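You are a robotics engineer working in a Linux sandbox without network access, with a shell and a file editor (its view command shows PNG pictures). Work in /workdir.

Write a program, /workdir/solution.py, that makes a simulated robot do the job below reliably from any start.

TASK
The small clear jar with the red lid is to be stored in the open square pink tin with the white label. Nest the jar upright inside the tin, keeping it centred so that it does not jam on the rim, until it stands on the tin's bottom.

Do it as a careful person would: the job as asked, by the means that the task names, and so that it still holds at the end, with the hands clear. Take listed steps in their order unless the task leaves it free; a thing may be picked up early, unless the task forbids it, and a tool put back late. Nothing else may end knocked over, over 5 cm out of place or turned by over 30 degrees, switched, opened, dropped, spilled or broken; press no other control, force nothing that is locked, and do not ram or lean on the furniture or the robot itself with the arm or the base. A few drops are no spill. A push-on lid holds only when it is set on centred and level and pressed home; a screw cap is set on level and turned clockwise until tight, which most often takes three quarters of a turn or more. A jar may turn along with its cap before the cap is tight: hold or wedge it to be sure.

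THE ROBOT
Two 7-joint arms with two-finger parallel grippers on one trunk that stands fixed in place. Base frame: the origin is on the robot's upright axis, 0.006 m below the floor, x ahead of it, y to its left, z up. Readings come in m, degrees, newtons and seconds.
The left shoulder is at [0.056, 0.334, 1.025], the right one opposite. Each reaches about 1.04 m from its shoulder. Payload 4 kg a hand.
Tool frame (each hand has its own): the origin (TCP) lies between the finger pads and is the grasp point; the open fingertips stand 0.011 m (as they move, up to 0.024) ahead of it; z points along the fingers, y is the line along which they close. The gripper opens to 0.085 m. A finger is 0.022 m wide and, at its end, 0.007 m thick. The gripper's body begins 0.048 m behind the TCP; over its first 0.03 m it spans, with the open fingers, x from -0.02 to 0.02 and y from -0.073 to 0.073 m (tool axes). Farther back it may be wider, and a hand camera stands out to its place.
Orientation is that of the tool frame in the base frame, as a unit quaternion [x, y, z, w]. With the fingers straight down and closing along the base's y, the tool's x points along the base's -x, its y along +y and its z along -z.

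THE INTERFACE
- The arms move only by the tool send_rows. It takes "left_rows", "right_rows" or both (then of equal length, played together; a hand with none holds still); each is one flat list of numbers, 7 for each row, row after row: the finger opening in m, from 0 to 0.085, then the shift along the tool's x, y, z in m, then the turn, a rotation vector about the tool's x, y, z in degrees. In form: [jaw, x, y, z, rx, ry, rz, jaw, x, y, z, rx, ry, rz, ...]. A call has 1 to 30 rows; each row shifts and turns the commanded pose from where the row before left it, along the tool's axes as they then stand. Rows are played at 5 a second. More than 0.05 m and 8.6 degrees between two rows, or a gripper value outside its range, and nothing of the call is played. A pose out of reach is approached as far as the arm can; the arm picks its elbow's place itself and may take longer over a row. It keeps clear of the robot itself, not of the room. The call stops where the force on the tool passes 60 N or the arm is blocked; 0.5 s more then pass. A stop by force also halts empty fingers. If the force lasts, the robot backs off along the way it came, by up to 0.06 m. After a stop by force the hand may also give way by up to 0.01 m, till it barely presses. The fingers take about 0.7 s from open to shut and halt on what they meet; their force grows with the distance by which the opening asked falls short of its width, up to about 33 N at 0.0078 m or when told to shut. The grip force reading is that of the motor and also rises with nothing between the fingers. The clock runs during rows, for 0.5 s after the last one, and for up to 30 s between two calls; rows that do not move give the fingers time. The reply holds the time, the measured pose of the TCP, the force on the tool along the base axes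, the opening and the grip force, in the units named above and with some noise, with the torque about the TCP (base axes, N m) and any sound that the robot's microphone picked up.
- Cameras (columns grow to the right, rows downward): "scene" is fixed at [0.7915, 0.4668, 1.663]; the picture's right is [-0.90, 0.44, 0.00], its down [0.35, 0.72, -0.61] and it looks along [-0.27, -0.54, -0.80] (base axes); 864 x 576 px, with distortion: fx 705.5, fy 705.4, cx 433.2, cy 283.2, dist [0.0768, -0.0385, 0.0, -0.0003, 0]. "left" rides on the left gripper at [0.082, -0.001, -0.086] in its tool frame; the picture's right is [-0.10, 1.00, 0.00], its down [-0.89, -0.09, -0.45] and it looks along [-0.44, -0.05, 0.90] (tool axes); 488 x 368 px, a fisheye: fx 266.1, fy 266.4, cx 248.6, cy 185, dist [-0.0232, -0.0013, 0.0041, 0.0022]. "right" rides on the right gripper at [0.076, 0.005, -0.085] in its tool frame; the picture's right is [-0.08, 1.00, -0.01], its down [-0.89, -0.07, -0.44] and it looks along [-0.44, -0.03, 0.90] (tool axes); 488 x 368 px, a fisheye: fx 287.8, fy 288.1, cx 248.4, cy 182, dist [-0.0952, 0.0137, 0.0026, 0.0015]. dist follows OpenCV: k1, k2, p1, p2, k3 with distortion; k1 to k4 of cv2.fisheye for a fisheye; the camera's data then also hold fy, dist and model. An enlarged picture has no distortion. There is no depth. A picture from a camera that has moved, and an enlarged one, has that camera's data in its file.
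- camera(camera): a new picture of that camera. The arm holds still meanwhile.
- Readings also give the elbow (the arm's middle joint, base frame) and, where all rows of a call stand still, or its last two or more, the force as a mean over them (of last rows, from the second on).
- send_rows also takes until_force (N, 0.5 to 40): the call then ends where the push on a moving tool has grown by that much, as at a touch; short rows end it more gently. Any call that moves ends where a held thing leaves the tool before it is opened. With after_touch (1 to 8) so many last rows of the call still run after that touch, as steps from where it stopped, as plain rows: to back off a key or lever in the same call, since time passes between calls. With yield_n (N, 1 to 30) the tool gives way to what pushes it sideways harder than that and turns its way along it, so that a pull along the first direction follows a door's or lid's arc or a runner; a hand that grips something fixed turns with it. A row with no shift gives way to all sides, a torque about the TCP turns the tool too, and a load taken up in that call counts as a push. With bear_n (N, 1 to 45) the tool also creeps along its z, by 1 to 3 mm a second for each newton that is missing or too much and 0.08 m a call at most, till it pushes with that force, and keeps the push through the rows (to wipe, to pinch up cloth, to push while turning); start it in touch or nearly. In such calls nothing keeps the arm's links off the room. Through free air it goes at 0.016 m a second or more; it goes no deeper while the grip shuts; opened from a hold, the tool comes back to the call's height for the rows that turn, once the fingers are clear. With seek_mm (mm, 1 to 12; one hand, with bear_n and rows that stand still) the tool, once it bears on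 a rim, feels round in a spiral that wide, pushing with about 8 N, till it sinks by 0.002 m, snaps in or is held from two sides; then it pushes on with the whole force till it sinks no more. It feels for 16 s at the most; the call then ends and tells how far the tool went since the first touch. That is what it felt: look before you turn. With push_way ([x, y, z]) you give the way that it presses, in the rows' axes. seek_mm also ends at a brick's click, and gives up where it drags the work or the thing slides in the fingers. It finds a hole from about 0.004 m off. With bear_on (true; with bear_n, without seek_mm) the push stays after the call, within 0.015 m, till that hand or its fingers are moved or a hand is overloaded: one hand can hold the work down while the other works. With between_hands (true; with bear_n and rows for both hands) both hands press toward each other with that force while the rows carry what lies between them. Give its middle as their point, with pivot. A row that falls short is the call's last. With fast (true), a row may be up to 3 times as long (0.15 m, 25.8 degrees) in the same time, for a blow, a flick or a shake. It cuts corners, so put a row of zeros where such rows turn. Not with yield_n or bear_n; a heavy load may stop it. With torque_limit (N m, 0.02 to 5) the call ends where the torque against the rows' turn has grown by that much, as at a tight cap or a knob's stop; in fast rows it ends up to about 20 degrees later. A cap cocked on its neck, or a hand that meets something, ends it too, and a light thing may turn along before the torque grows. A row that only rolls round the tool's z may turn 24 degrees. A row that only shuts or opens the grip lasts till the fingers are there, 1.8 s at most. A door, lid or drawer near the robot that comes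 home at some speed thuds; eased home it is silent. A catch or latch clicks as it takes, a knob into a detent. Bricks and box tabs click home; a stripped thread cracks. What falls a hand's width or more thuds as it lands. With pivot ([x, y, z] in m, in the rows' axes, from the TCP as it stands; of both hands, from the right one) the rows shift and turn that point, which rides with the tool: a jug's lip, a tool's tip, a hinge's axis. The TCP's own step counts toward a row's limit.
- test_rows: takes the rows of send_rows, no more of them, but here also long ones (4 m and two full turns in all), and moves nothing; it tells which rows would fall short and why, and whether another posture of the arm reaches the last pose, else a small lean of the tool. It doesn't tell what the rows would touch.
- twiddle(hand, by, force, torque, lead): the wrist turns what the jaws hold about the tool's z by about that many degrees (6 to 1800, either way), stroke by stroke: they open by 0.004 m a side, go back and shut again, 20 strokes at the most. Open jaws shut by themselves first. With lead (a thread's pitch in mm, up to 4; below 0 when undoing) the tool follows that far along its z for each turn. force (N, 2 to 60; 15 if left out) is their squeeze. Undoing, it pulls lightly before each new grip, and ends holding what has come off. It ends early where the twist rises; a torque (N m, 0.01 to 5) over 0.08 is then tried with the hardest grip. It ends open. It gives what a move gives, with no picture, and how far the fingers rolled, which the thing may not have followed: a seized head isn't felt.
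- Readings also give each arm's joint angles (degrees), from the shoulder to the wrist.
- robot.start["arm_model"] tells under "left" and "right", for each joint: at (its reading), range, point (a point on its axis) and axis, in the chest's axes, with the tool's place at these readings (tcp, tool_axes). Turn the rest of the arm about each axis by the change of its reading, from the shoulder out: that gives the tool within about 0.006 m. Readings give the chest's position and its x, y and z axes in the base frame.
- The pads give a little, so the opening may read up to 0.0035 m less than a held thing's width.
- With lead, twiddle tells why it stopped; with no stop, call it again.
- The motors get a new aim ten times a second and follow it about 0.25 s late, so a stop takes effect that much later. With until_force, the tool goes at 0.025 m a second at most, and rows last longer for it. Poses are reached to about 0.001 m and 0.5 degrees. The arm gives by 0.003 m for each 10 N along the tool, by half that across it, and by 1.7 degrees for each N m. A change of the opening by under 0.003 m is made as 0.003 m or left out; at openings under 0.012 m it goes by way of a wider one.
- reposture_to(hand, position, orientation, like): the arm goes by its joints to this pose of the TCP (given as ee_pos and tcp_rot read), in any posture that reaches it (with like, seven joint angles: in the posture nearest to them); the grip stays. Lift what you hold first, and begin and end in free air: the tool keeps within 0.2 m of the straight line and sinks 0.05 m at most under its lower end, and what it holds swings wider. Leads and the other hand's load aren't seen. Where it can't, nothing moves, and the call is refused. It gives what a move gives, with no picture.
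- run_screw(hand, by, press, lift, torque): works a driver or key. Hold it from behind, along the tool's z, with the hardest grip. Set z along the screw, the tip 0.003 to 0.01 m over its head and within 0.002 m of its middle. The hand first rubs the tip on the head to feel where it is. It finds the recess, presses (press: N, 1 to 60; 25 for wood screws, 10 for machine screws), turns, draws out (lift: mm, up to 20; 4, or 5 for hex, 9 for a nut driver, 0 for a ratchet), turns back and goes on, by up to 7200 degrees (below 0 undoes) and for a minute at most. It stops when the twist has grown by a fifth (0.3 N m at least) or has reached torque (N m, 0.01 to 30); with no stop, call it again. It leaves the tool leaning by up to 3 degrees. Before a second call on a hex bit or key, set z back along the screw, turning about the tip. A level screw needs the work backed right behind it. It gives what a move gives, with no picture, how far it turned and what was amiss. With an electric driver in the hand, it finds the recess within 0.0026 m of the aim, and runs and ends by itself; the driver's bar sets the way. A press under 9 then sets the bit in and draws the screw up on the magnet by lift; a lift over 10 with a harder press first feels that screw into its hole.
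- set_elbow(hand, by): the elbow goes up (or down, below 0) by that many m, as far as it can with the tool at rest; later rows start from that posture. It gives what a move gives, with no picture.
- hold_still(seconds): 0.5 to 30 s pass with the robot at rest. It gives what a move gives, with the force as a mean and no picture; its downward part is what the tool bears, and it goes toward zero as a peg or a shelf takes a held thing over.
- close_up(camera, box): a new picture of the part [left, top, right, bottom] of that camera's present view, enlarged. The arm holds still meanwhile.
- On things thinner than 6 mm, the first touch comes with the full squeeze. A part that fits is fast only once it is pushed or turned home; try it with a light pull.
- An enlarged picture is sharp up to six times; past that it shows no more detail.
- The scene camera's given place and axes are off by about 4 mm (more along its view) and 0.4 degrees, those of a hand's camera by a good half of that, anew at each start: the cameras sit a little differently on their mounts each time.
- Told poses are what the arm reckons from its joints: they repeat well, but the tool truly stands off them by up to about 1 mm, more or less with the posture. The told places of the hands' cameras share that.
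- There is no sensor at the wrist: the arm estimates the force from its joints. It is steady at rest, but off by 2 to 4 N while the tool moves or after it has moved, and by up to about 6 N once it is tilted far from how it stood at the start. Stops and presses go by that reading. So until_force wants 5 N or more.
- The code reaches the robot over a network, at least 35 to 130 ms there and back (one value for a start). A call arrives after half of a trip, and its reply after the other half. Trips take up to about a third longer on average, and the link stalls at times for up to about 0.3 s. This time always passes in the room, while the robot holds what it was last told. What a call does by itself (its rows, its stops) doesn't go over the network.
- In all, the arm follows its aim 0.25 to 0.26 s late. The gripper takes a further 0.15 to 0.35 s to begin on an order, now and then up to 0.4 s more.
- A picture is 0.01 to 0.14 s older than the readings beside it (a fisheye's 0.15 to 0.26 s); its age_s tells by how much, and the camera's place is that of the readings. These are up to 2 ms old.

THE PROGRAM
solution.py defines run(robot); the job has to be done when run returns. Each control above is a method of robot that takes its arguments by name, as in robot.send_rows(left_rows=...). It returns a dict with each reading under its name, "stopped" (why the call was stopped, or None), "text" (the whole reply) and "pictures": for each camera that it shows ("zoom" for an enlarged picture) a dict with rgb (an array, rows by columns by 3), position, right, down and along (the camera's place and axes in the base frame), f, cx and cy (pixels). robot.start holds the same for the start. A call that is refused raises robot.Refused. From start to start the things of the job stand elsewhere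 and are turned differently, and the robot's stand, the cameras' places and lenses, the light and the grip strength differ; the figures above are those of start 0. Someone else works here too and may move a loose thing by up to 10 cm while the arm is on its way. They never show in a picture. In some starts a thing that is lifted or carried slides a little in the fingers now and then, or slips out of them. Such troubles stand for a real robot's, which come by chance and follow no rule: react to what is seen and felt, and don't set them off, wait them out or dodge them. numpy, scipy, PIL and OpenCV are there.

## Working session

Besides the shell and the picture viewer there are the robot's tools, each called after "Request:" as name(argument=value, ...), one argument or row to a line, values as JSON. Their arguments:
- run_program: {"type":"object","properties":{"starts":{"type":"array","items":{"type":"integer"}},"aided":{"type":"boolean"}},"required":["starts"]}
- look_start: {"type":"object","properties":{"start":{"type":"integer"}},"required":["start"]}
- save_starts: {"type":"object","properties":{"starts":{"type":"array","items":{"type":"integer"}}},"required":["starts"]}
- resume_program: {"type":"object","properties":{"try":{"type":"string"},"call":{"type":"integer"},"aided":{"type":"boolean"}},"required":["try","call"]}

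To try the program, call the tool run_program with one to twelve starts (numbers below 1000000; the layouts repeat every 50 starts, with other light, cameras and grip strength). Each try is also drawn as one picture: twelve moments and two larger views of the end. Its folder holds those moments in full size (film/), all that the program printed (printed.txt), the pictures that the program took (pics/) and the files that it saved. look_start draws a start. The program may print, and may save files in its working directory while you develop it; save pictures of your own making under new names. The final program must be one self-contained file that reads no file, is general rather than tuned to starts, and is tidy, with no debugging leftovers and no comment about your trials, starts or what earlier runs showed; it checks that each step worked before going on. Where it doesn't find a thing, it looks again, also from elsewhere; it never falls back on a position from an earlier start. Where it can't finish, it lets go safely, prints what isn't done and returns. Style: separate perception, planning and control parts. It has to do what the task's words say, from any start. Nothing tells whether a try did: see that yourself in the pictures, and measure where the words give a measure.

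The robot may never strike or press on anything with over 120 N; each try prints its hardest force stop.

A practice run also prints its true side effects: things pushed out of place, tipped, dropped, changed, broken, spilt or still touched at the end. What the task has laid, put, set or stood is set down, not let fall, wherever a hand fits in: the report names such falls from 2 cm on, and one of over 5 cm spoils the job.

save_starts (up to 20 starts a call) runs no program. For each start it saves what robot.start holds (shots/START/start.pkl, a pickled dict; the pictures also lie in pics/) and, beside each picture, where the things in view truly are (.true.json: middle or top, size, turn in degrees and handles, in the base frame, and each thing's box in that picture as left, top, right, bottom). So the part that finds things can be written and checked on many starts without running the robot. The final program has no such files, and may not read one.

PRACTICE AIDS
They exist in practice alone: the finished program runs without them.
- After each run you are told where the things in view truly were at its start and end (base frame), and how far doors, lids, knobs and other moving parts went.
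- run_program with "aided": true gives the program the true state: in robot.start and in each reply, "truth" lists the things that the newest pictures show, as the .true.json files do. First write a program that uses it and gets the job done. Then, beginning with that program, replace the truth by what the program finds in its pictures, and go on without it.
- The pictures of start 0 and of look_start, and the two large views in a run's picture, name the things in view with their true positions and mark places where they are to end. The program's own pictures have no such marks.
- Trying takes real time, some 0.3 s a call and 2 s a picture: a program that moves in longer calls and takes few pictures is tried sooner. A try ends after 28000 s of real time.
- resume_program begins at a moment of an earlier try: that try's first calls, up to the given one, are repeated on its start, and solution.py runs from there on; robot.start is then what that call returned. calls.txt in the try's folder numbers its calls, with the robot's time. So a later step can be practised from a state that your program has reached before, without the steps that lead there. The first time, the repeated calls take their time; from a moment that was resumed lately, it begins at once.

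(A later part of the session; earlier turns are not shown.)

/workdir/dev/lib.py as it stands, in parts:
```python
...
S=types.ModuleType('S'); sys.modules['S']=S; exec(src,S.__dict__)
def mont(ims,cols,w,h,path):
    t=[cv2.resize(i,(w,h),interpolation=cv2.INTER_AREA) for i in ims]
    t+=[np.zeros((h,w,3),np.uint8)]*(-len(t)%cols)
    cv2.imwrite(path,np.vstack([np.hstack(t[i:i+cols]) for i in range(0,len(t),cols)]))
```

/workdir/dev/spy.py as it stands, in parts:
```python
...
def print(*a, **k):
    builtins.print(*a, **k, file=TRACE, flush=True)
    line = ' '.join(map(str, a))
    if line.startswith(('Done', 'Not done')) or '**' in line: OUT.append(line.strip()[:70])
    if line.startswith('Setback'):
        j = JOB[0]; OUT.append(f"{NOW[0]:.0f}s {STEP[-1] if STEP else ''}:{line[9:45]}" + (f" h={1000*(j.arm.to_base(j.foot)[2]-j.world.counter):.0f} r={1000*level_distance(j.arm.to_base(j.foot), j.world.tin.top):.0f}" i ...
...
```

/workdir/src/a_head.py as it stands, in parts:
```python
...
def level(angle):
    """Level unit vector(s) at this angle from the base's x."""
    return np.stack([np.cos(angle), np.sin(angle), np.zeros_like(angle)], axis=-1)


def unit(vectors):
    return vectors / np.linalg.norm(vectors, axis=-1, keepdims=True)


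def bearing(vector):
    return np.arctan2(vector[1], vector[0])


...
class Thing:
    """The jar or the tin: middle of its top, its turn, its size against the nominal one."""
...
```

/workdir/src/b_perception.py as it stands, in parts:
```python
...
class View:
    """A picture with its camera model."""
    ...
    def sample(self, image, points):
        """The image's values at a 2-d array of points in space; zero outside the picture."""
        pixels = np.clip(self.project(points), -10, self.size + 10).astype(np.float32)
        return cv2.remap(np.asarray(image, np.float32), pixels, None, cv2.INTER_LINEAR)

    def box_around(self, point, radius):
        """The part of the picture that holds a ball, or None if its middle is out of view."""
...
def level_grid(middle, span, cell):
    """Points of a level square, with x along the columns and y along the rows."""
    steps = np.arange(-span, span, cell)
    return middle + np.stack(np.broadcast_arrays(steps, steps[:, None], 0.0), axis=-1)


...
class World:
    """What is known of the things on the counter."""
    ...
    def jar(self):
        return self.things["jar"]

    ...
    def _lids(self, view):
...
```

```bash
cd /workdir && for s in 250 275 257 259 252; do echo "=== $s"; cut -c1-200 runs/029_start$s/trace.txt | grep -v untwist | sed -n '/^lay/,$p' | head -36; done
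```

```text
=== 250
lay 1224 [-0.  0.  0.] -1 80.1808660184374 -10.000000000000002
t=34.6 fit jar err [-0.3 -0.6  1.1] s=0.9976 tilt 0
t=37.8 fit jar err [-0.3 -0.8  0.9] s=0.9976 tilt 0
t=41.1 take_hold o=0.0569 pose [-16.8  42.    0. ] q=[15.8 37.  -0.6 99.8 -2.1  1.3  2.6]
t=41.1 grasp 
t=59.2 survey jar err [  9.1  46.7 -41.6] s=0.9976 tilt 90 tin err [3.  9.2 0.4] s=1.0050 yaw 3.0 flask [94.6 16. ] [0.945, 0.16, 1.038]
t=61.0 choose_arm left cost 0.4 park -55
t=66.0 fit tin err [ 0.6 -0.5  0.6] s=1.0050 yaw -0.2
t=69.4 fit tin err [ 0.2 -0.6  0.5] s=1.0050 yaw -0.3
t=69.4 measure tin err [ 0.2 -0.5  0.7] s=1.0038 yaw -0.3 cam 0.79 [-0.6  1.4  0.1]
Setback: two looks at the jar disagree.
t=103.0 survey jar err [ 14.2  46.4 -42.7] s=1.0000 tilt 90 tin err [3.7 9.  0.7] s=1.0038 yaw 3.0 flask [92.2 16.8] [0.945, 0.16, 1.038]
      re-aim, tracking error [0.  0.1 1.8] q=[  5.8  -2.9  -7.7  81.6  -0.4 101.1   1.4]
t=108.2 choose_arm left cost 0.4 park -55
t=112.9 fit tin err [ 0.2 -0.4  1.2] s=1.0038 yaw -0.2
t=116.5 fit tin err [ 0.1 -0.7  0.6] s=1.0038 yaw -0.2
t=116.5 measure tin err [ 0.3 -0.7  0.2] s=1.0066 yaw -0.2 cam 0.79 [-0.6  1.4  0.1]
Setback: two looks at the jar disagree.
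      re-aim, tracking error [0.4 0.  0. ] q=[  6.5  -2.7  -7.3  81.8  -0.3 101.    1.5]
t=161.8 survey jar err [ 284.3 -297.1   47.4] s=1.0000 tilt 90 tin err [3.3 8.3 0.2] s=1.0066 yaw 3.0 flask [93.8 16. ] [0.945, 0.16, 1.038]
      re-aim, tracking error [ 0.7  0.3 -0.1] q=[-21.3  -2.1  -2.8  81.2  -0.2 100.8   1.7]
t=170.7 choose_arm right cost 2.2 park 55
t=175.4 fit tin err [ 0.6 -1.   0.2] s=1.0066 yaw -0.2
t=180.0 fit tin err [ 0.7 -1.  -0.3] s=1.0066 yaw -0.0
t=180.0 measure tin err [ 0.8 -1.1 -0.3] s=1.0078 yaw -0.0 cam 0.79 [ 0.5  3.2 -3.6]
Setback: the jar is not where it seemed to be.
t=198.8 survey jar err [ 220.3 -344.3   46.8] s=1.0000 tilt 90 tin err [ 2.8  8.4 -0.3] s=1.0078 yaw 3.0 flask [93.8 16. ] [0.945, 0.16, 1.038]
      re-aim, tracking error [ 1.3 -0.2  0.3] q=[  9.3  -2.4  -6.4  81.5   0.  100.8   1.3]
t=218.0 choose_arm right cost 0.9 park 55
t=222.8 fit tin err [ 1.3 -1.4 -1.1] s=1.0078 yaw 0.1
t=227.0 fit tin err [ 0.7 -0.8 -0.3] s=1.0078 yaw 0.1
t=227.0 measure tin err [ 0.  -0.6  1.2] s=0.9993 yaw 0.1 cam 0.79 [ 0.5  3.2 -3.6]
Setback: the jar is not where it seemed to be.
      re-aim, tracking error [ 0.3 -0.3  0.2] q=[ 15.7  -2.6  -0.1  81.7   0.  101.    1.3]
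t=257.5 survey jar err [ 273.4 -328.    49.3] s=1.0000 tilt 90 tin err [3.  9.9 1.2] s=0.9993 yaw 3.0 flask [93. 16.] [0.945, 0.16, 1.038]
t=259.3 choose_arm right cost 1.8 park 55
=== 275
lay 1801 [ 0.2  0.2 -0. ] 1 -11.114264688141828 76.0
t=42.5 fit jar err [-1.3 -0.1 -0.2] s=0.9996 tilt 0
t=45.7 fit jar err [-0.9 -0.1 -0.4] s=0.9996 tilt 0
t=49.0 take_hold o=0.0572 pose [-29.8  24.    0. ] q=[ 22.8  22.3  -8.1 116.9   9.5  17.4  -8.7]
t=49.0 grasp 
   t=56.4 F=[-0.5, -0.6, -2.8] o=0.0572 stopped in row 6 (left hand): force
   t=58.1 F=[0.8, -1.8, -1.9] o=0.0572 stopped in row 6 (left hand): force
      felt at depth 70.6 true 88 off [ 64.5 416.6] jar-hand [-37.1  -0.3] tin-est [0.6 0.4] tilt 53 0 relyaw 13 tinyaw 123.0 head -12.0 lean 76.9
   t=59.7 F=[1.0, 0.5, 0.2] o=0.0853 heard: thud
t=68.6 survey jar err [ 78.7 140.5 813.4] s=0.9996 tilt 90 tin err [ 1.8 -0.8 -0.7] s=0.9956 yaw -3.0 flask [65.   1.6] [0.652, 0.01, 1.032]
t=70.3 choose_arm left cost 0.1 park -55
t=75.0 fit tin err [-1.3 -0.4 -0.9] s=0.9956 yaw -0.2
t=78.3 fit tin err [-0.4 -0.3 -0.7] s=0.9956 yaw -0.2
t=78.3 measure tin err [-0.7 -0.3 -0.7] s=0.9954 yaw -0.2 cam 0.78 [-2.3 -1.1  3. ]
Setback: the jar is not where it seemed to be.
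t=93.9 survey jar err [ 122.5 -399.5  813.8] s=1.0000 tilt 90 tin err [ 2.8  0.2 -0.7] s=0.9954 yaw -3.0 flask [65.   0.8] [0.652, 0.01, 1.032]
      re-aim, tracking error [-0.2 -0.1  1.1] q=[-20.9  -2.3  -2.4  81.2   0.1 101.2   1.3]
t=102.7 choose_arm right cost 0.2 park 55
t=107.5 fit tin err [-1.  -0.4  1.1] s=0.9954 yaw -0.1
t=111.6 fit tin err [-0.7  0.2  0.6] s=0.9954 yaw -0.2
t=111.6 measure tin err [-0.7  0.  -0.2] s=0.9995 yaw -0.2 cam 0.79 [ 1.4  2.8 -1.9]
Setback: the jar is not where it seemed to be.
t=127.7 survey jar err [ 116.9 -379.1  843.9] s=1.0000 tilt 90 tin err [ 1.8 -0.5 -0.2] s=0.9995 yaw -3.0 flask [65.8  0. ] [0.652, 0.01, 1.032]
t=129.4 choose_arm right cost 0.2 park 55
t=132.9 fit tin err [-0.8 -0.2 -0.5] s=0.9995 yaw -0.1
t=136.3 fit tin err [-0.5  0.4 -0.2] s=0.9995 yaw -0.2
t=136.3 measure tin err [-0.6  0.2  0.1] s=0.9980 yaw -0.2 cam 0.79 [ 1.4  2.8 -1.9]
Setback: the jar is not where it seemed to be.
Setback: no upright jar is to be seen.
Setback: no upright jar is to be seen.
Setback: no upright jar is to be seen.
Setback: no upright jar is to be seen.
Not done: the jar does not stand in the tin, as no upright jar is to be seen.
=== 257
lay 2297 [-0.2 -0.4 -0. ] -1 43.71393210717464 1.9999999999999964
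t=37.5 fit jar err [-0.2 -0.   1.5] s=0.9944 tilt 0
t=40.9 fit jar err [-0.   0.5  1.2] s=0.9944 tilt 0
t=43.6 take_hold o=0.0568 pose [36.3 54.   0. ] q=[ 55.3  70.2  41.4  44.8 -61.2  22.7  25.5]
t=43.6 grasp 
   t=55.5 F=[0.6, -0.9, -0.8] o=0.0851 heard: thud
t=64.8 survey jar err [270.5  55.5 825.5] s=0.9944 tilt 90 tin err [-0.1  0.9 -0.1] s=1.0032 yaw -2.0 flask [84.2 20. ] [0.846, 0.204, 1.034]
      re-aim, tracking error [2.  0.4 1.6] q=[ 22.7  -2.3   6.5  81.2   0.2 101.    0.9]
t=72.7 choose_arm right cost 0.5 park 55
t=77.3 fit tin err [ 0.  -0.6  0.4] s=1.0032 yaw 0.6
t=80.8 fit tin err [-0.1 -0.1  0.3] s=1.0032 yaw 0.8
t=80.8 measure tin err [-0.  -0.2  0.3] s=1.0032 yaw 0.8 cam 0.85 [-1.1 -2.  -1.3]
Setback: the jar is not where it seemed to be.
      re-aim, tracking error [-0.9 -0.8  0.1] q=[  4.2  -2.  -10.9  81.1  -0.4 101.1   1.9]
t=113.3 survey jar err [680.1 113.8 854. ] s=1.0000 tilt 90 tin err [-0.5  0.8  0.3] s=1.0032 yaw -2.0 flask [84.2 20. ] [0.846, 0.204, 1.034]
      re-aim, tracking error [-0.1 -1.2  0.4] q=[  1.8  -2.3 -10.8  81.3  -0.5 100.6   2.1]
t=119.5 choose_arm right cost 1.3 park 55
t=124.2 fit tin err [ 0.6 -0.2 -0.4] s=1.0032 yaw 0.2
t=127.7 fit tin err [ 0.2  0.1 -0.1] s=1.0032 yaw 0.4
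t=127.7 measure tin err [ 0.  -0.2  0.3] s=1.0003 yaw 0.4 cam 0.85 [-1.1 -2.  -1.3]
Setback: the jar is not where it seemed to be.
      re-aim, tracking error [-0.4  0.8  0.7] q=[ -94.2    2.4 -110.9   80.     2.3  100.8    1.4]
t=159.4 survey jar err [669.8 167.4 854.3] s=1.0000 tilt 90 tin err [0.  1.3 0.3] s=1.0003 yaw -2.0 flask [84.2 20. ] [0.846, 0.204, 1.034]
      re-aim, tracking error [ 0.3 -0.2  0. ] q=[ -93.4    2.6 -110.    80.1    2.4  100.6    1.2]
t=170.3 choose_arm right cost 1.4 park 55
t=175.2 fit tin err [-0.1 -1.1  0.6] s=1.0003 yaw 0.0
t=178.6 fit tin err [-0.1 -0.2 -0.1] s=1.0003 yaw 0.2
t=178.6 measure tin err [ 0.5 -0.  -0.8] s=1.0054 yaw 0.2 cam 0.85 [-1.1 -2.  -1.3]
Setback: the jar is not where it seemed to be.
      re-aim, tracking error [-0.2  0.6  0.5] q=[ 12.5  -2.3  -3.2  81.4  -0.3 100.8   1.7]
      re-aim, tracking error [-0.9 -0.2 -0.1] q=[ 15.6  -2.4  -0.3  81.6   0.1 100.8   1.2]
      re-aim, tracking error [-0.2 -0.   0.3] q=[ 18.   -2.5   4.1  81.6   0.  100.8   1.4]
Setback: no upright jar is to be seen.
      re-aim, tracking error [-0.   0.1  0.4] q=[ 17.2  -2.3   2.   81.5   0.4 100.9   1. ]
      re-aim, tracking error [-0.6  0.9  0.8] q=[ 14.9  -2.2  -1.1  81.3   0.  101.    1.1]
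t=263.6 survey jar err [653.1 104.9 852.6] s=1.0000 tilt 90 tin err [-1.   3.  -0.8] s=1.0054 yaw -2.0 flask [84.2 20. ] [0.846, 0.204, 1.034]
=== 259
lay 19999 [0.5 0.5 0. ] -1 73.24148980570973 -7.0000000000000036
   ** t=37.7 trim jar moved [-31. -54.   0.] since t=31.1
t=38.8 fit FAILED
prelude the lid is not where it belongs at the fingers
t=44.3 survey jar err [-3.  -2.3  0.6] s=0.9973 tilt 0 tin err [-4.  -7.3 -0.1] s=1.0029 yaw 0.0 flask [90.6 24. ] [0.925, 0.239, 1.028]
t=46.0 choose_arm right cost 0.2 park 55
t=51.3 fit tin err [ 1.4 -0.9  0.1] s=1.0029 yaw -0.0
t=55.4 fit tin err [ 0.4 -0.8 -0.1] s=1.0029 yaw 0.1
t=55.4 measure tin err [ 0.5 -0.8  0.3] s=1.0012 yaw 0.1 cam 0.81 [-0.3  0.7 -2.3]
t=59.9 fit jar err [ 1.  -0.8  1. ] s=0.9973 tilt 0
t=63.4 fit jar err [-0.2 -0.5  0.5] s=0.9973 tilt 0
t=63.4 measure jar err [ 0.1 -0.6  0.6] s=0.9975 tilt 0 cam 0.81 [-0.3  0.7 -2.3]
t=63.4 locate lying=False yaw 0 centre err [ 0.1 -0.6  1.1] q=[ 41.   54.8 -10.8  48.2  12.3  41.5  -5.1]
lay 5324 [-0.5 -0.8  0. ] -1 -74.10616372993866 -16.000000000000004
t=68.1 fit jar err [-0.1 -0.5  0.4] s=0.9975 tilt 0
t=71.2 fit jar err [-0.  -0.7  0.1] s=0.9975 tilt 0
t=73.8 take_hold o=0.0572 pose [45.4 36.   0. ] q=[41.3 57.8 -9.6 52.9 12.8 33.8 -6.6]
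t=73.8 grasp 
   t=94.9 F=[1.1, -0.1, -1.3] o=0.0853 heard: thud
t=103.6 survey jar err [-151.8  299.5  800.6] s=0.9975 tilt 180 tin err [-3.  -7.3  0.3] s=1.0012 yaw 0.0 flask [92.2 24. ] [0.925, 0.239, 1.028]
      re-aim, tracking error [0.8 1.2 0.2] q=[-145.5    2.7 -126.9   80.8    2.2  100.8    1.7]
t=115.8 choose_arm left cost 1.0 park -75
t=121.8 fit tin err [ 0.7 -0.2  1.1] s=1.0012 yaw 0.2
t=125.8 fit tin err [ 0.7 -0.3  0.9] s=1.0012 yaw 0.2
t=125.8 measure tin err [ 0.8 -0.3  0.8] s=1.0020 yaw 0.2 cam 0.81 [ 0.1  2.6 -0.4]
Setback: the jar is not where it seemed to be.
Setback: the hand has no clear way.
Setback: the hand has no clear way.
Setback: the hand has no clear way.
Setback: the hand has no clear way.
Setback: the hand has no clear way.
Setback: the hand has no clear way.
Not done: the jar does not stand in the tin, as the hand has no clear way.
=== 252
lay 112 [ 0. -0.  0.] 1 89.0161788784836 76.0
t=37.3 fit jar err [0.1 0.7 2. ] s=0.9958 tilt 0
t=40.8 fit jar err [0.  0.7 1.7] s=0.9958 tilt 0
t=43.8 take_hold o=0.0571 pose [44.5 24.   0. ] q=[ 50.8  48.   14.3  66.2 -16.1  43.4  10.4]
t=43.8 grasp 
   t=45.4 F=[1.0, 0.1, 0.9] o=0.0075 stopped in row 6 (right hand): the held thing left the tool
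prelude the jar is not in the fingers
      before release tilt 0 z 48 pose [49.2 29.2  0. ] q=[ 47.   41.9  10.   71.9 -17.   38.6  18.6]
t=52.4 release 
t=57.1 survey jar err [-3.8  5.6  2.5] s=0.9958 tilt 0 tin err [-3.3  2.4  1.3] s=0.9970 yaw -2.0 flask [73.8 11.2] [0.738, 0.118, 1.034]
t=59.3 choose_arm right cost 0.0 park 55
t=63.7 fit tin err [ 0.4 -0.1  1.7] s=0.9970 yaw 0.4
t=67.5 fit tin err [ 0.6 -0.1  1.2] s=0.9970 yaw 0.2
t=67.5 measure tin err [ 0.6 -0.1  0.5] s=1.0009 yaw 0.2 cam 0.83 [ 1.2  2.8 -3. ]
t=72.7 fit jar err [1.  0.8 2. ] s=0.9958 tilt 0
t=76.5 fit jar err [0.7 0.9 2.1] s=0.9958 tilt 0
t=76.5 measure jar err [0.8 0.9 2.1] s=0.9957 tilt 0 cam 0.83 [ 1.2  2.8 -3. ]
t=76.5 locate lying=False yaw 0 centre err [0.8 0.9 1.6] q=[ 50.9  43.7  14.4  63.  -13.8  50.6   8.6]
lay 2 [ 0. -0. -0.] 1 95.07150666289299 76.0
t=80.9 fit jar err [0.7 0.7 2.1] s=0.9957 tilt 0
t=84.4 fit jar err [0.8 0.9 1.8] s=0.9957 tilt 0
t=87.4 take_hold o=0.0571 pose [44.6 24.   0. ] q=[ 50.4  46.9  12.8  68.4 -14.5  42.    9.7]
t=87.4 grasp 
   t=90.0 F=[-0.3, -1.3, 2.1] o=0.0 stopped in row 8 (right hand): the held thing left the tool
prelude the jar is not in the fingers
      before release tilt 0 z 48 pose [58.2 38.1  0. ] q=[ 30.7  39.5  -9.9  83.3 -18.3  22.9  36.5]
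t=97.1 release 
t=101.9 survey jar err [-4.7  6.2  2.5] s=0.9957 tilt 0 tin err [-2.9  2.4  0.5] s=1.0009 yaw -2.0 flask [73. 12.] [0.738, 0.118, 1.034]
t=103.8 choose_arm right cost 0.0 park 55
t=108.0 fit tin err [ 0.5 -0.   0.3] s=1.0009 yaw 0.4
t=111.7 fit tin err [ 0.5 -0.3  0.7] s=1.0009 yaw 0.2
t=111.7 measure tin err [ 0.4 -0.2  1.3] s=0.9982 yaw 0.2 cam 0.83 [ 1.2  2.8 -3. ]
t=116.9 fit jar err [0.2 0.3 2.1] s=0.9957 tilt 0
t=120.8 fit jar err [0.3 0.  2.1] s=0.9957 tilt 0
t=120.8 measure jar err [0.2 0.1 2. ] s=0.9963 tilt 0 cam 0.83 [ 1.2  2.8 -3. ]
t=120.8 locate lying=False yaw 0 centre err [0.2 0.1 1.5] q=[48.5 45.4  7.1 59.  -6.9 51.9  4.4]
```

View /workdir/runs/029_start258/film.png

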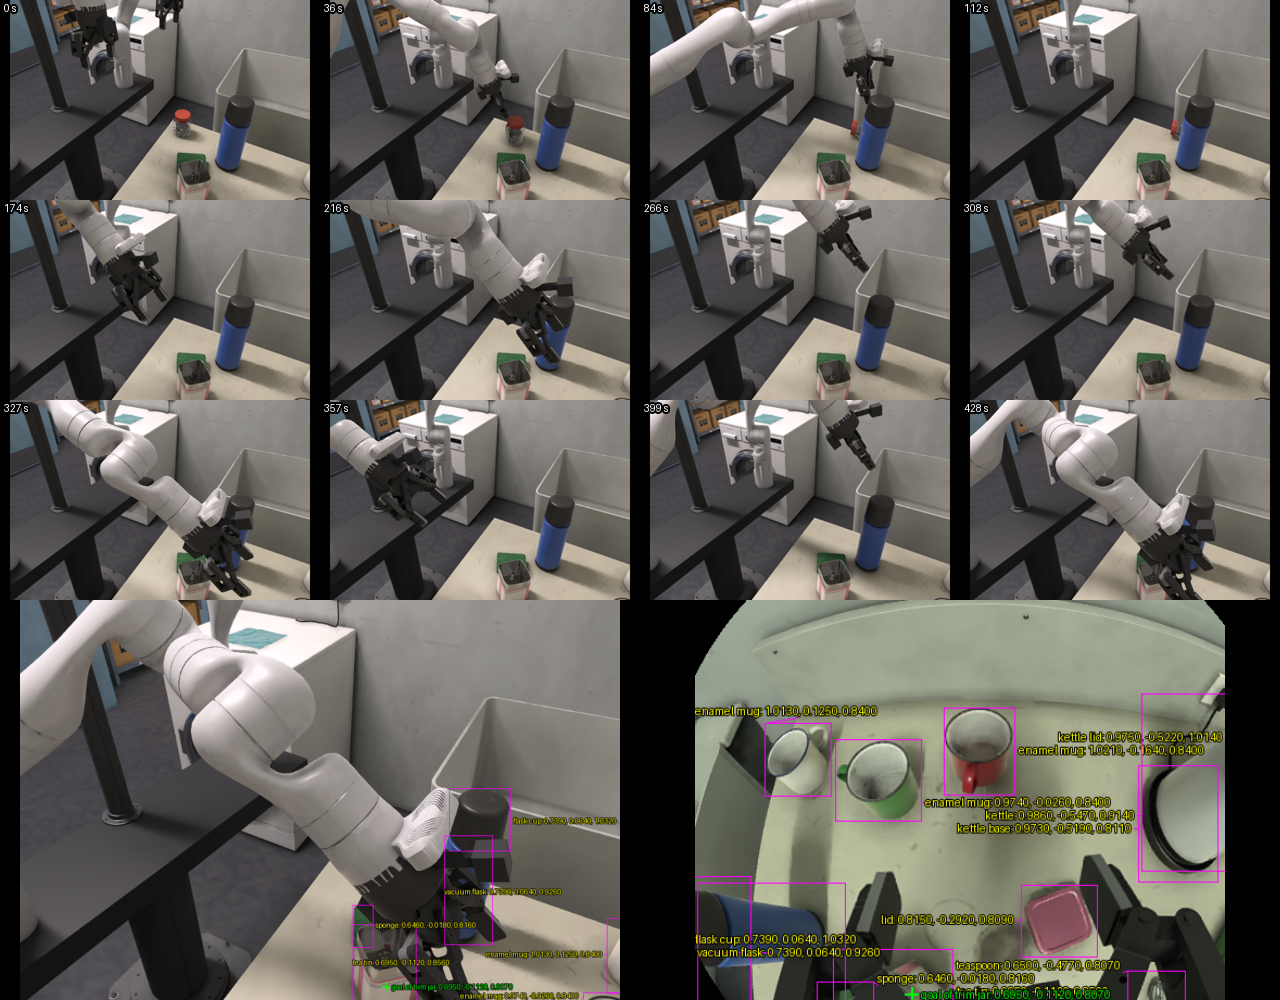

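```bash
cd /workdir && cat dev/t_lying.py dev/lyingset.py dev/lib.py; ls runs/029_start255/pics | head -80
```

```text
from lib import *
from multiprocessing import Pool
import time
pos,neg=pickle.load(open('lying.pkl','rb'))
def one(o):
    v=S.View(o['pic']); w=S.World(); w.counter=o['counter']; t0=time.process_time()
    f=w._lids(v); c=np.array(o['jar']['centre'])
    return [(round(s,2),t.lying,round(t.yaw/S.DEG),round(1000*np.linalg.norm(t.top-.0475*t.axis-c)),round(float(S.speckle(v,t)),3)) for s,t in f],time.process_time()-t0, np.arccos(S.unit(v.position-c)[2])/S.DEG, np.linalg.norm(v.position-c)
if __name__=='__main__':
    R=Pool(2).map(one,pos)
    for o,r in zip(pos,R): print(o['d'][4:],o['t'],o['cam'][0],f"{r[2]:.0f}d {r[3]:.2f}",' '.join(f"{s:.2f}{'L'+str(y) if l else 'U'}/{e}/{k}" for s,l,y,e,k in r[0][:3] if s>.6 or e<30))
    R=Pool(2).map(one,neg); print('time',max(r[1] for r in R))
    n=0
    for o,r in zip(neg,R):
        if any(l and s>.6 for s,l,y,e,k in r[0]): print('NEG',o['d'][4:],o['t'],o['cam'][0],' '.join(f"{s:.2f}{'L'+str(y) if l else 'U'}/{e}/{k}" for s,l,y,e,k in r[0][:3] if s>.6))
from lib import *
import os
out=[];neg=[]
rng=np.random.default_rng(0)
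for d in sorted(glob.glob('../runs/0*_start*')):
    if not os.path.exists(d+'/log.pkl') or int(d.split('/')[-1][:3])<21: continue
    L=pickle.load(open(d+'/log.pkl','rb')); seen=set()
    for name,k,rep,st,K in L:
        if name!='camera': continue
        J,T=K['trim jar'],K['tea tin']; p=rep['pictures'][k['camera']]; c=T['foot_top_z'][0]
        if not any(t['name']=='trim jar' for t in rep['truth']): continue
        key=tuple(np.round(p['position'],2))+tuple(np.round(J['centre'],2))
        if key in seen: continue
        seen.add(key); o=dict(d=d[8:],t=st['t'],cam=k['camera'],pic=p,jar=J,tin=T,counter=c)
        if J['tilt']>80 and abs(J['centre'][2]-c-.034)<.006: out.append(o)
        elif J['tilt']<3 and abs(J['foot_top_z'][0]-c)<.002 and rng.random()<.5: neg.append(o)
pickle.dump((out,neg),open('lying.pkl','wb')); print(len(out),len(neg))
ims=[]
for o in out:
    v=S.View(o['pic']); b=v.box_around(np.array(o['jar']['centre']),.075)
    if not b: continue
    im=v.rgb.clip(0,255).astype(np.uint8)[...,::-1].copy()
    crop=lambda a:cv2.resize(a[b[1]:b[3],b[0]:b[2]],(140,140))
    im=crop(im); cs,_=cv2.findContours(crop(v.red()),cv2.RETR_LIST,cv2.CHAIN_APPROX_NONE); cv2.drawContours(im,cs,-1,(0,255,0),1); ims.append(im)
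mont(ims[:80],10,140,140,'../pics/lying.png')
import pickle,glob,sys,numpy as np,types,cv2
np.set_printoptions(precision=1,suppress=True,linewidth=200)
src=''.join(open(f'/workdir/src/{f}.py').read() for f in 'a_head b_perception c_planning d_control e_job'.split())
S=types.ModuleType('S'); sys.modules['S']=S; exec(src,S.__dict__)
def mont(ims,cols,w,h,path):
    t=[cv2.resize(i,(w,h),interpolation=cv2.INTER_AREA) for i in ims]
    t+=[np.zeros((h,w,3),np.uint8)]*(-len(t)%cols)
    cv2.imwrite(path,np.vstack([np.hstack(t[i:i+cols]) for i in range(0,len(t),cols)]))
000_left.json
000_left.png
000_right.json
000_right.png
000_scene.json
000_scene.png
001_scene.json
001_scene.png
003_left.json
003_left.png
005_right.json
005_right.png
012_right.json
012_right.png
013_zoom.json
013_zoom.png
016_right.json
016_right.png
017_zoom.json
017_zoom.png
021_right.json
021_right.png
024_right.json
024_right.png
025_zoom.json
025_zoom.png
029_right.json
029_right.png
030_zoom.json
030_zoom.png
034_right.json
034_right.png
035_zoom.json
035_zoom.png
038_right.json
038_right.png
039_zoom.json
039_zoom.png
051_scene.json
051_scene.png
052_scene.json
052_scene.png
054_right.json
054_right.png
056_left.json
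056_left.png
061_right.json
061_right.png
062_zoom.json
062_zoom.png
065_right.json
065_right.png
066_zoom.json
066_zoom.png
070_right.json
070_right.png
073_right.json
073_right.png
084_right.json
084_right.png
085_scene.json
085_scene.png
092_scene.json
092_scene.png
094_right.json
094_right.png
096_left.json
096_left.png
101_right.json
101_right.png
102_zoom.json
102_zoom.png
105_right.json
105_right.png
106_zoom.json
106_zoom.png
110_right.json
110_right.png
113_right.json
113_right.png
```

```bash
cd /workdir/dev && python3 lyingset.py && python3 t_lying.py | grep -E "^(029|NEG|time|start2[57])" | cut -c1-200 | head -120; python3 - <<'E'
from lib import *
pos,neg=pickle.load(open('lying.pkl','rb'))
ims=[]
for o in pos:
    if not o['d'].startswith('029'): continue
    v=S.View(o['pic']); b=v.box_around(np.array(o['jar']['centre']),.13)
    if not b: continue
    im=cv2.resize(v.rgb.clip(0,255).astype(np.uint8)[b[1]:b[3],b[0]:b[2],::-1],(200,200)).copy()
    cv2.putText(im,f"{o['d'][9:]} {o['t']} {o['cam'][0]}",(2,14),0,.5,(0,255,255)); ims.append(im)
print(len(ims)); mont(ims[::2][:35],7,200,200,'../pics/lying2.png')
E
```

```text
173 617
start250 56.8 s 22d 0.84 0.53L88/1/0.208
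start250 58.1 l 2d 0.29 0.90L76/4/0.188
start250 59.2 r 66d 1.05 
start250 66.0 l 32d 0.44 0.84U/475/0.032 0.44L60/8/0.048
start250 69.4 l 46d 0.37 0.79U/455/0.02 0.58L68/9/0.106
start250 74.3 l 19d 0.40 0.83L260/80/0.065
start250 77.6 l 17d 0.27 0.81L76/3/0.192
start250 80.9 l 19d 0.40 0.83L260/80/0.07
start250 95.3 l 15d 0.30 0.81L76/3/0.165
start250 101.8 l 33d 0.53 0.85L76/4/0.175
start250 116.5 l 46d 0.37 0.74U/452/0.018 0.62L72/6/0.098
start250 121.2 l 19d 0.40 0.84L260/80/0.058
start250 124.6 l 17d 0.26 0.82L76/3/0.176
start250 142.0 l 15d 0.29 0.85L76/3/0.191
start250 160.7 l 12d 0.44 0.85U/413/0.026 0.78L80/6/0.165
start250 175.4 r 35d 0.40 0.85U/422/0.019 0.61L60/9/0.079
start250 180.0 r 48d 0.34 0.79U/406/0.016
start250 184.1 r 47d 0.49 0.73U/488/0.031
start250 186.8 r 54d 0.52 0.68U/497/0.042
start250 190.9 l 55d 0.75 0.86L76/5/0.191
start250 197.6 r 47d 0.56 0.75U/402/0.031 0.71L76/4/0.069
start250 222.8 r 33d 0.43 0.83U/468/0.025
start250 227.0 r 46d 0.36 0.83U/457/0.022
start250 230.5 r 46d 0.53 0.70U/492/0.042 0.65L80/1/0.063
start250 241.1 r 42d 0.55 0.78U/406/0.02 0.74L84/7/0.109
start250 256.3 r 23d 0.45 0.88U/424/0.025 0.76L80/2/0.142
start250 263.6 r 34d 0.41 0.87U/427/0.021
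start250 267.7 r 47d 0.34 0.80U/411/0.016
start250 272.6 r 47d 0.51 0.71U/492/0.035
start250 283.7 r 47d 0.56 0.73U/403/0.026 0.68L76/4/0.086
start250 299.5 r 33d 0.44 0.86U/416/0.022 0.70L76/3/0.075
start250 306.8 r 52d 0.62 0.85U/460/0.018 0.51L72/6/0.055
start250 322.1 r 47d 0.36 0.83U/457/0.025
start250 326.9 r 49d 0.56 0.64U/499/0.036
start250 361.6 r 47d 0.34 0.80U/451/0.02
start255 59.7 s 57d 1.38 0.90L200/10/0.108
start255 61.0 r 6d 0.27 0.87L204/3/0.192 0.76U/426/0.01
start255 62.2 l 46d 0.63 
start255 69.4 r 47d 0.57 0.66L196/3/0.102
start255 72.9 r 58d 0.50 0.67U/510/0.035 0.64L200/6/0.148
start255 78.3 r 9d 0.40 0.85U/433/0.022 0.84L24/78/0.146
start255 81.8 r 8d 0.27 0.87L24/78/0.358
start255 108.5 r 28d 0.07 
start255 118.8 r 8d 0.22 0.89L204/4/0.246
start255 136.0 r 8d 0.40 0.85U/435/0.025 0.83L24/78/0.163
start255 139.2 r 8d 0.27 0.86L24/78/0.326
start255 155.4 r 27d 0.07 
start255 155.4 s 57d 1.38 
start255 165.8 r 8d 0.22 0.89L208/4/0.201
start255 166.9 l 46d 0.63 
start255 173.8 r 47d 0.57 0.72L28/80/0.075
start255 177.4 r 58d 0.50 0.69L200/3/0.148 0.67U/509/0.031
start255 182.3 r 8d 0.40 0.85U/433/0.023 0.83L28/78/0.206
start255 185.6 r 8d 0.27 0.86L28/78/0.292
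start255 201.9 r 26d 0.07 
start255 212.3 r 8d 0.22 0.88L208/3/0.255
start255 220.2 r 47d 0.57 0.77L32/81/0.313
start255 229.6 r 8d 0.40 0.85U/432/0.028 0.81L28/78/0.083
start255 233.0 r 8d 0.27 0.82L212/5/0.232
start255 249.2 r 27d 0.07 
start255 249.2 s 57d 1.38 0.56L192/29/0.068
start255 261.1 r 8d 0.22 0.88L224/4/0.246
start255 262.3 l 46d 0.63 0.74L220/8/0.129
start255 268.8 r 46d 0.57 0.84L216/4/0.097
start255 272.2 r 58d 0.50 0.85L216/4/0.11 0.67U/503/0.032
start255 278.2 r 8d 0.40 0.85U/431/0.03 0.83L224/2/0.177
start255 282.7 r 12d 0.27 0.84L224/2/0.198
start258 84.5 s 49d 0.94 0.66L196/11/0.032
start258 85.7 r 6d 0.28 0.85L192/1/0.185
start258 86.9 l 54d 0.77 0.85L200/3/0.109
start258 92.4 r 36d 0.50 0.79L192/3/0.201
start258 96.0 r 47d 0.39 0.80L188/7/0.113
start258 100.0 r 14d 0.41 0.84U/361/0.011 0.73L192/2/0.114
start258 103.3 r 12d 0.28 0.77L192/2/0.153
start271 62.4 s 48d 1.10 
start271 63.8 r 9d 0.28 0.86L312/2/0.142 0.83U/323/0.017
start271 65.1 l 65d 1.03 
start271 84.2 l 21d 0.43 0.86L312/1/0.135
start271 87.8 l 29d 0.30 0.89L312/2/0.174 0.71U/336/0.028
start271 91.4 l 5d 0.40 0.85L312/3/0.134 0.63U/340/0.05
start271 94.7 l 9d 0.27 0.87L312/3/0.191 0.79U/284/0.023
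time 0.1538795000000004
NEG start1 1.2 l 0.76L92/91/0.098 0.66U/185/0.008
NEG start12 49.0 s 0.72U/464/0.028 0.71L76/78/0.074
NEG start2 48.9 r 0.82L348/76/0.094
NEG start1 1.2 l 0.76L92/91/0.098 0.66U/185/0.008
NEG start17 2.8 r 0.77L164/95/0.107 0.69U/412/0.006
NEG start17 57.2 l 0.86U/420/0.033 0.68L236/78/0.063
NEG start17 70.0 l 0.96U/3/0.052 0.66L136/477/0.065
NEG start7 19.3 l 0.69L236/53/0.161 0.67U/348/0.041
NEG start7 25.1 l 0.62U/337/0.096 0.61L52/26/0.194
NEG start150 1.2 l 0.96U/2/0.129 0.67L160/499/0.066
NEG start157 18.5 l 0.71L224/53/0.127 0.71U/350/0.036
NEG start158 22.5 r 0.62L12/75/0.121
NEG start161 2.8 r 0.80U/394/0.008 0.74L148/88/0.072
NEG start162 0.0 s 0.96U/5/0.139 0.68L204/554/0.075
NEG start171 1.2 l 0.97U/1/0.015 0.81L204/589/0.063
NEG start174 1.4 l 0.96U/3/0.085 0.77L80/539/0.119
NEG start161 58.5 l 0.71L24/24/0.081
NEG start200 30.1 l 0.96U/2/0.057 0.64L112/468/0.108
NEG start206 30.7 l 0.93U/2/0.053 0.67L160/544/0.08
NEG start215 108.7 r 0.95U/4/0.133 0.62L252/335/0.077
NEG start215 123.5 r 0.92U/3/0.016 0.65L208/345/0.06
NEG start227 2.9 r 0.67L136/79/0.054 0.64U/415/0.012
NEG start26 30.3 l 0.97U/2/0.012 0.73L124/481/0.065
NEG start271 74.9 l 0.61L32/156/0.056
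NEG start271 89.8 r 0.69L252/55/0.166
NEG start252 145.4 l 0.81L152/102/0.072
73
```

View /workdir/pics/lying2.png

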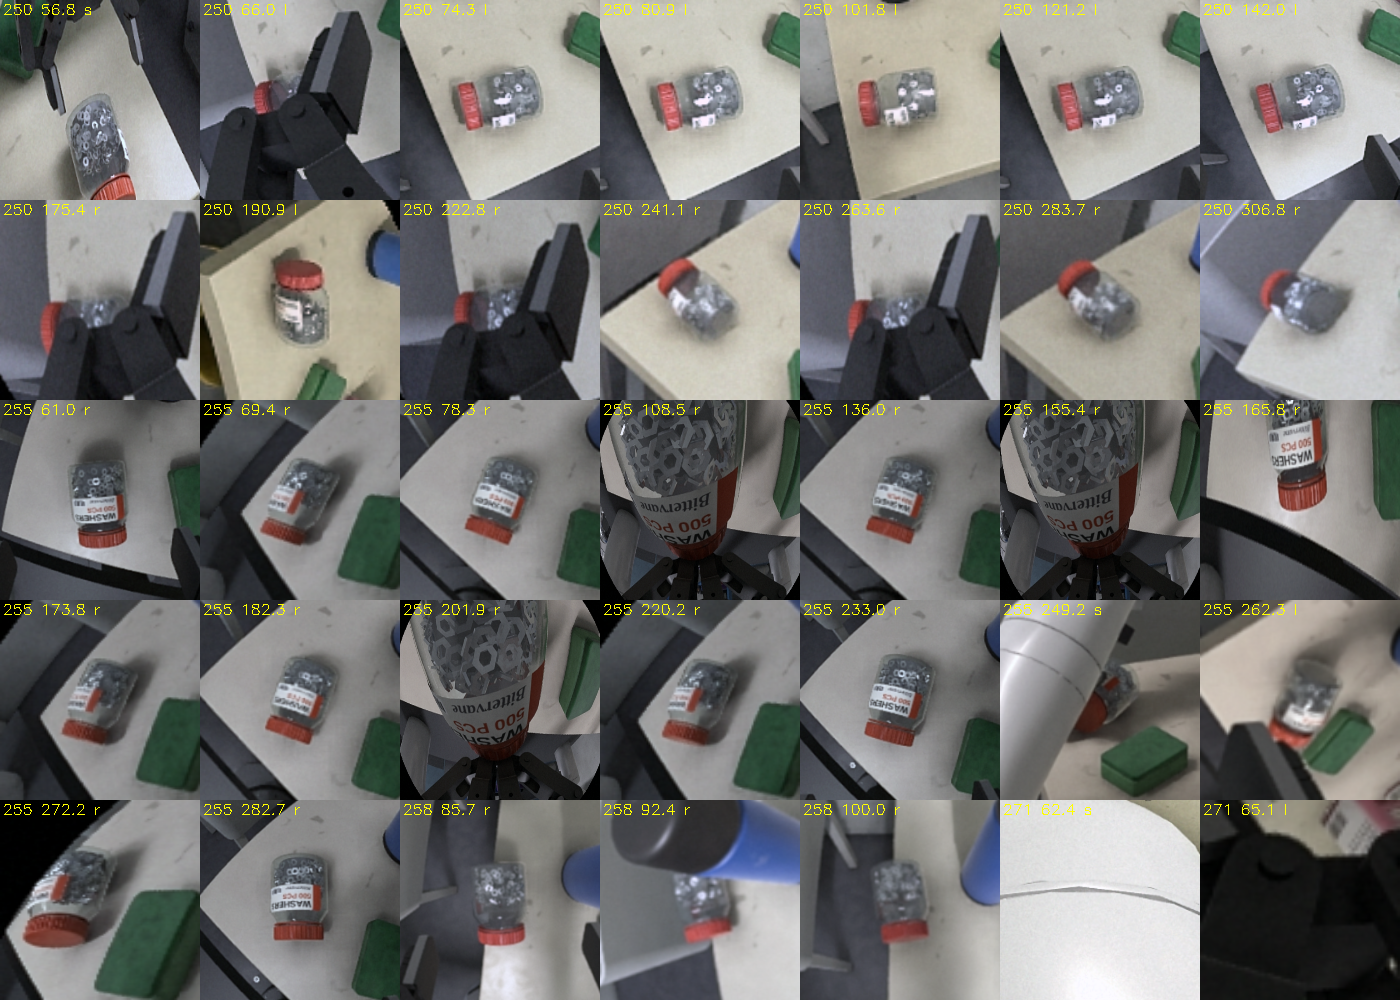

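```bash
cd /workdir/dev && cat > t_speck.py <<'E'
from lib import *
pos,neg=pickle.load(open('lying.pkl','rb'))
def meas(v,jar):
    out=[]
    for at,span in ((.75,.018),(.62,.024)):
        light=np.log(v.sample(v.grey,S.level_grid(jar.top-at*S.JAR_HEIGHT*jar.axis,span,.004))+20)
        g=np.array(np.gradient(light)).reshape(2,-1)
        dirs=S.level(np.arange(0,180,10)*S.DEG)[:,:2]
        out+=[np.median(np.hypot(*g)), np.median(np.abs(dirs@g),axis=1).min(), np.abs(dirs@g).mean(axis=1).min()]
    return out
A=[];B=[];N=[];C=[]
for o in pos:
    v=S.View(o['pic']); w=S.World(); w.counter=o['counter']; c=np.array(o['jar']['centre'])
    for s,t in w._lids(v):
        m=t.top-.0095*t.axis
        if t.lying and abs(np.linalg.norm(m-c)-.038)<.012:
            y=S.bearing(m-c); mk=lambda y:S.Thing(m+.0095*S.level(y),y,lying=True)
            A.append(meas(v,mk(y))); B.append(meas(v,mk(y+np.pi))); C.append(np.linalg.norm(v.position-c)<.45 and S.unit(v.position-c)[2]>.85)
for o in neg:
    v=S.View(o['pic']); w=S.World(); w.counter=o['counter']
    for s,t in w._lids(v):
        if t.lying and s>.45: N.append(meas(v,t))
A,B,N,C=map(np.array,(A,B,N,C)); np.set_printoptions(precision=3)
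print(len(A),C.sum(),len(N))
for k in range(A.shape[1]):
    print(k,'true',np.percentile(A[:,k],[2,10,50]),'close',np.percentile(A[C,k],[0,10,50]),'rev',np.percentile(B[:,k],[50,90,100]),'flips',(B[:,k]>A[:,k]).sum(),(B[C,k]>A[C,k]*.8).sum(),'neg',np.percentile(N[:,k],[50,90,100]))
E
python3 t_speck.py
```

```text
125 51 49
0 true [0.024 0.087 0.145] close [0.083 0.137 0.184] rev [0.025 0.141 0.312] flips 12 7 neg [0.078 0.161 0.225]
1 true [0.01  0.03  0.059] close [0.019 0.04  0.075] rev [0.008 0.022 0.079] flips 4 1 neg [0.018 0.042 0.068]
2 true [0.032 0.055 0.093] close [0.068 0.086 0.116] rev [0.014 0.079 0.156] flips 5 7 neg [0.05  0.09  0.166]
3 true [0.055 0.106 0.139] close [0.104 0.13  0.166] rev [0.032 0.084 0.219] flips 5 2 neg [0.065 0.126 0.256]
4 true [0.024 0.044 0.063] close [0.047 0.054 0.076] rev [0.011 0.023 0.075] flips 3 0 neg [0.018 0.04  0.079]
5 true [0.045 0.068 0.095] close [0.069 0.087 0.109] rev [0.024 0.062 0.131] flips 4 3 neg [0.049 0.087 0.146]
```

```bash
cd /workdir/dev && tail -22 ../runs/029_start259/calls.txt | cut -c1-200; python3 - <<'E'
from lib import *
np.set_printoptions(precision=3)
L=pickle.load(open('../runs/029_start259/log.pkl','rb'))
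for n,k,rep,st,K in L[-24:]:
    print(st['t'],k,st['left_ee_pos'],st['left_joint angles'],st['right_ee_pos'],st['right_joint angles'])
E
```

```text
106 143.0 s camera
107 144.1 s hold_still
108 144.1 s camera
109 145.8 s send_rows
110 145.8 s camera
111 146.9 s hold_still
112 146.9 s camera
113 148.0 s hold_still
114 148.0 s camera
115 149.6 s send_rows
116 149.7 s camera
117 150.8 s hold_still
118 150.8 s camera
119 151.8 s hold_still
120 151.9 s camera
121 153.5 s send_rows
122 153.5 s camera
123 154.6 s hold_still
124 154.7 s camera
125 155.7 s hold_still
126 155.7 s camera
127 157.3 s send_rows
121.8 {'camera': 'left'} [0.5742, -0.1488, 1.0787] [-105.5, -42.5, -144.1, 62.4, 19.5, 53.4, -64.9] [0.1374, -0.6174, 1.1945] [-16.0, -5.1, 53.6, 82.2, 4.2, 100.8, -4.6]
121.8 {'camera': 'left', 'box': [195, 115, 293, 213]} [0.5742, -0.1488, 1.0787] [-105.5, -42.5, -144.1, 62.4, 19.5, 53.4, -64.9] [0.1374, -0.6174, 1.1945] [-16.0, -5.1, 53.6, 82.2, 4.2, 100.8, -4.6]
125.8 {'camera': 'left'} [0.6379, -0.1389, 0.9634] [-111.7, -52.4, -145.0, 65.6, 18.8, 40.1, -68.9] [0.1373, -0.6175, 1.1945] [-16.0, -5.1, 53.6, 82.2, 4.2, 100.8, -4.6]
125.8 {'camera': 'left', 'box': [169, 86, 331, 249]} [0.6379, -0.1389, 0.9634] [-111.7, -52.4, -145.0, 65.6, 18.8, 40.1, -68.9] [0.1373, -0.6175, 1.1945] [-16.0, -5.1, 53.6, 82.2, 4.2, 100.8, -4.6]
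132.6 {'camera': 'left'} [0.2208, -0.4049, 1.0604] [-105.9, -39.2, -159.8, 67.9, -61.0, 51.7, 74.9] [0.1374, -0.6174, 1.1945] [-16.0, -5.1, 53.6, 82.2, 4.2, 100.8, -4.7]
132.6 {'camera': 'scene'} [0.2208, -0.4049, 1.0604] [-105.9, -39.2, -159.8, 67.9, -61.0, 51.7, 74.9] [0.1374, -0.6174, 1.1945] [-16.0, -5.1, 53.6, 82.2, 4.2, 100.8, -4.7]
134.2 {'camera': 'scene'} [0.2208, -0.4049, 1.0602] [-105.9, -39.2, -159.8, 67.9, -61.0, 51.7, 74.9] [0.1374, -0.6174, 1.1945] [-16.0, -5.1, 53.6, 82.2, 4.2, 100.8, -4.7]
135.3 {'camera': 'left'} [0.2208, -0.4049, 1.0602] [-105.9, -39.2, -159.8, 67.9, -61.0, 51.7, 74.9] [0.1374, -0.6174, 1.1945] [-16.0, -5.1, 53.6, 82.2, 4.2, 100.8, -4.7]
136.4 {'camera': 'right'} [0.2208, -0.4049, 1.0602] [-105.9, -39.2, -159.8, 67.9, -61.0, 51.7, 74.9] [0.1374, -0.6174, 1.1945] [-16.0, -5.1, 53.6, 82.2, 4.2, 100.8, -4.7]
138.0 {'camera': 'scene'} [0.2208, -0.4049, 1.0602] [-105.9, -39.2, -159.8, 67.9, -61.0, 51.7, 74.9] [0.1374, -0.6174, 1.1945] [-16.0, -5.1, 53.6, 82.2, 4.2, 100.8, -4.7]
139.2 {'camera': 'left'} [0.2208, -0.4049, 1.0602] [-105.9, -39.2, -159.8, 67.9, -61.0, 51.7, 74.9] [0.1374, -0.6174, 1.1945] [-16.0, -5.1, 53.6, 82.2, 4.2, 100.8, -4.7]
140.2 {'camera': 'right'} [0.2208, -0.4049, 1.0602] [-105.9, -39.2, -159.8, 67.9, -61.0, 51.7, 74.9] [0.1374, -0.6174, 1.1945] [-16.0, -5.1, 53.6, 82.2, 4.2, 100.8, -4.7]
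141.8 {'camera': 'scene'} [0.2208, -0.4049, 1.0602] [-105.9, -39.2, -159.8, 67.9, -61.0, 51.7, 74.9] [0.1374, -0.6174, 1.1945] [-16.0, -5.1, 53.6, 82.2, 4.2, 100.8, -4.7]
143.0 {'camera': 'left'} [0.2208, -0.4049, 1.0602] [-105.9, -39.2, -159.8, 67.9, -61.0, 51.7, 74.9] [0.1374, -0.6174, 1.1945] [-16.0, -5.1, 53.6, 82.2, 4.2, 100.8, -4.7]
144.1 {'camera': 'right'} [0.2208, -0.4049, 1.0602] [-105.9, -39.2, -159.8, 67.9, -61.0, 51.7, 74.9] [0.1374, -0.6174, 1.1945] [-16.0, -5.1, 53.6, 82.2, 4.2, 100.8, -4.7]
145.8 {'camera': 'scene'} [0.2208, -0.4049, 1.0602] [-105.9, -39.2, -159.8, 67.9, -61.0, 51.7, 74.9] [0.1374, -0.6174, 1.1945] [-16.0, -5.1, 53.6, 82.2, 4.2, 100.8, -4.7]
146.9 {'camera': 'left'} [0.2208, -0.4049, 1.0602] [-105.9, -39.2, -159.8, 67.9, -61.0, 51.7, 74.9] [0.1374, -0.6174, 1.1945] [-16.0, -5.1, 53.6, 82.2, 4.2, 100.8, -4.7]
148.0 {'camera': 'right'} [0.2208, -0.4049, 1.0602] [-105.9, -39.2, -159.8, 67.9, -61.0, 51.7, 74.9] [0.1374, -0.6174, 1.1945] [-16.0, -5.1, 53.6, 82.2, 4.2, 100.8, -4.7]
149.6 {'camera': 'scene'} [0.2208, -0.4049, 1.0602] [-105.9, -39.2, -159.8, 67.9, -61.0, 51.7, 74.9] [0.1374, -0.6174, 1.1945] [-16.0, -5.1, 53.6, 82.2, 4.2, 100.8, -4.7]
150.8 {'camera': 'left'} [0.2208, -0.4049, 1.0602] [-105.9, -39.2, -159.8, 67.9, -61.0, 51.7, 74.9] [0.1374, -0.6174, 1.1945] [-16.0, -5.1, 53.6, 82.2, 4.2, 100.8, -4.7]
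151.8 {'camera': 'right'} [0.2208, -0.4049, 1.0602] [-105.9, -39.2, -159.8, 67.9, -61.0, 51.7, 74.9] [0.1374, -0.6174, 1.1945] [-16.0, -5.1, 53.6, 82.2, 4.2, 100.8, -4.7]
153.5 {'camera': 'scene'} [0.2208, -0.4049, 1.0602] [-105.9, -39.2, -159.8, 67.9, -61.0, 51.7, 74.9] [0.1374, -0.6174, 1.1945] [-16.0, -5.1, 53.6, 82.2, 4.2, 100.8, -4.7]
154.6 {'camera': 'left'} [0.2208, -0.4049, 1.0602] [-105.9, -39.2, -159.8, 67.9, -61.0, 51.7, 74.9] [0.1374, -0.6174, 1.1945] [-16.0, -5.1, 53.6, 82.2, 4.2, 100.8, -4.7]
155.7 {'camera': 'right'} [0.2208, -0.4049, 1.0602] [-105.9, -39.2, -159.8, 67.9, -61.0, 51.7, 74.9] [0.1374, -0.6174, 1.1945] [-16.0, -5.1, 53.6, 82.2, 4.2, 100.8, -4.7]
```

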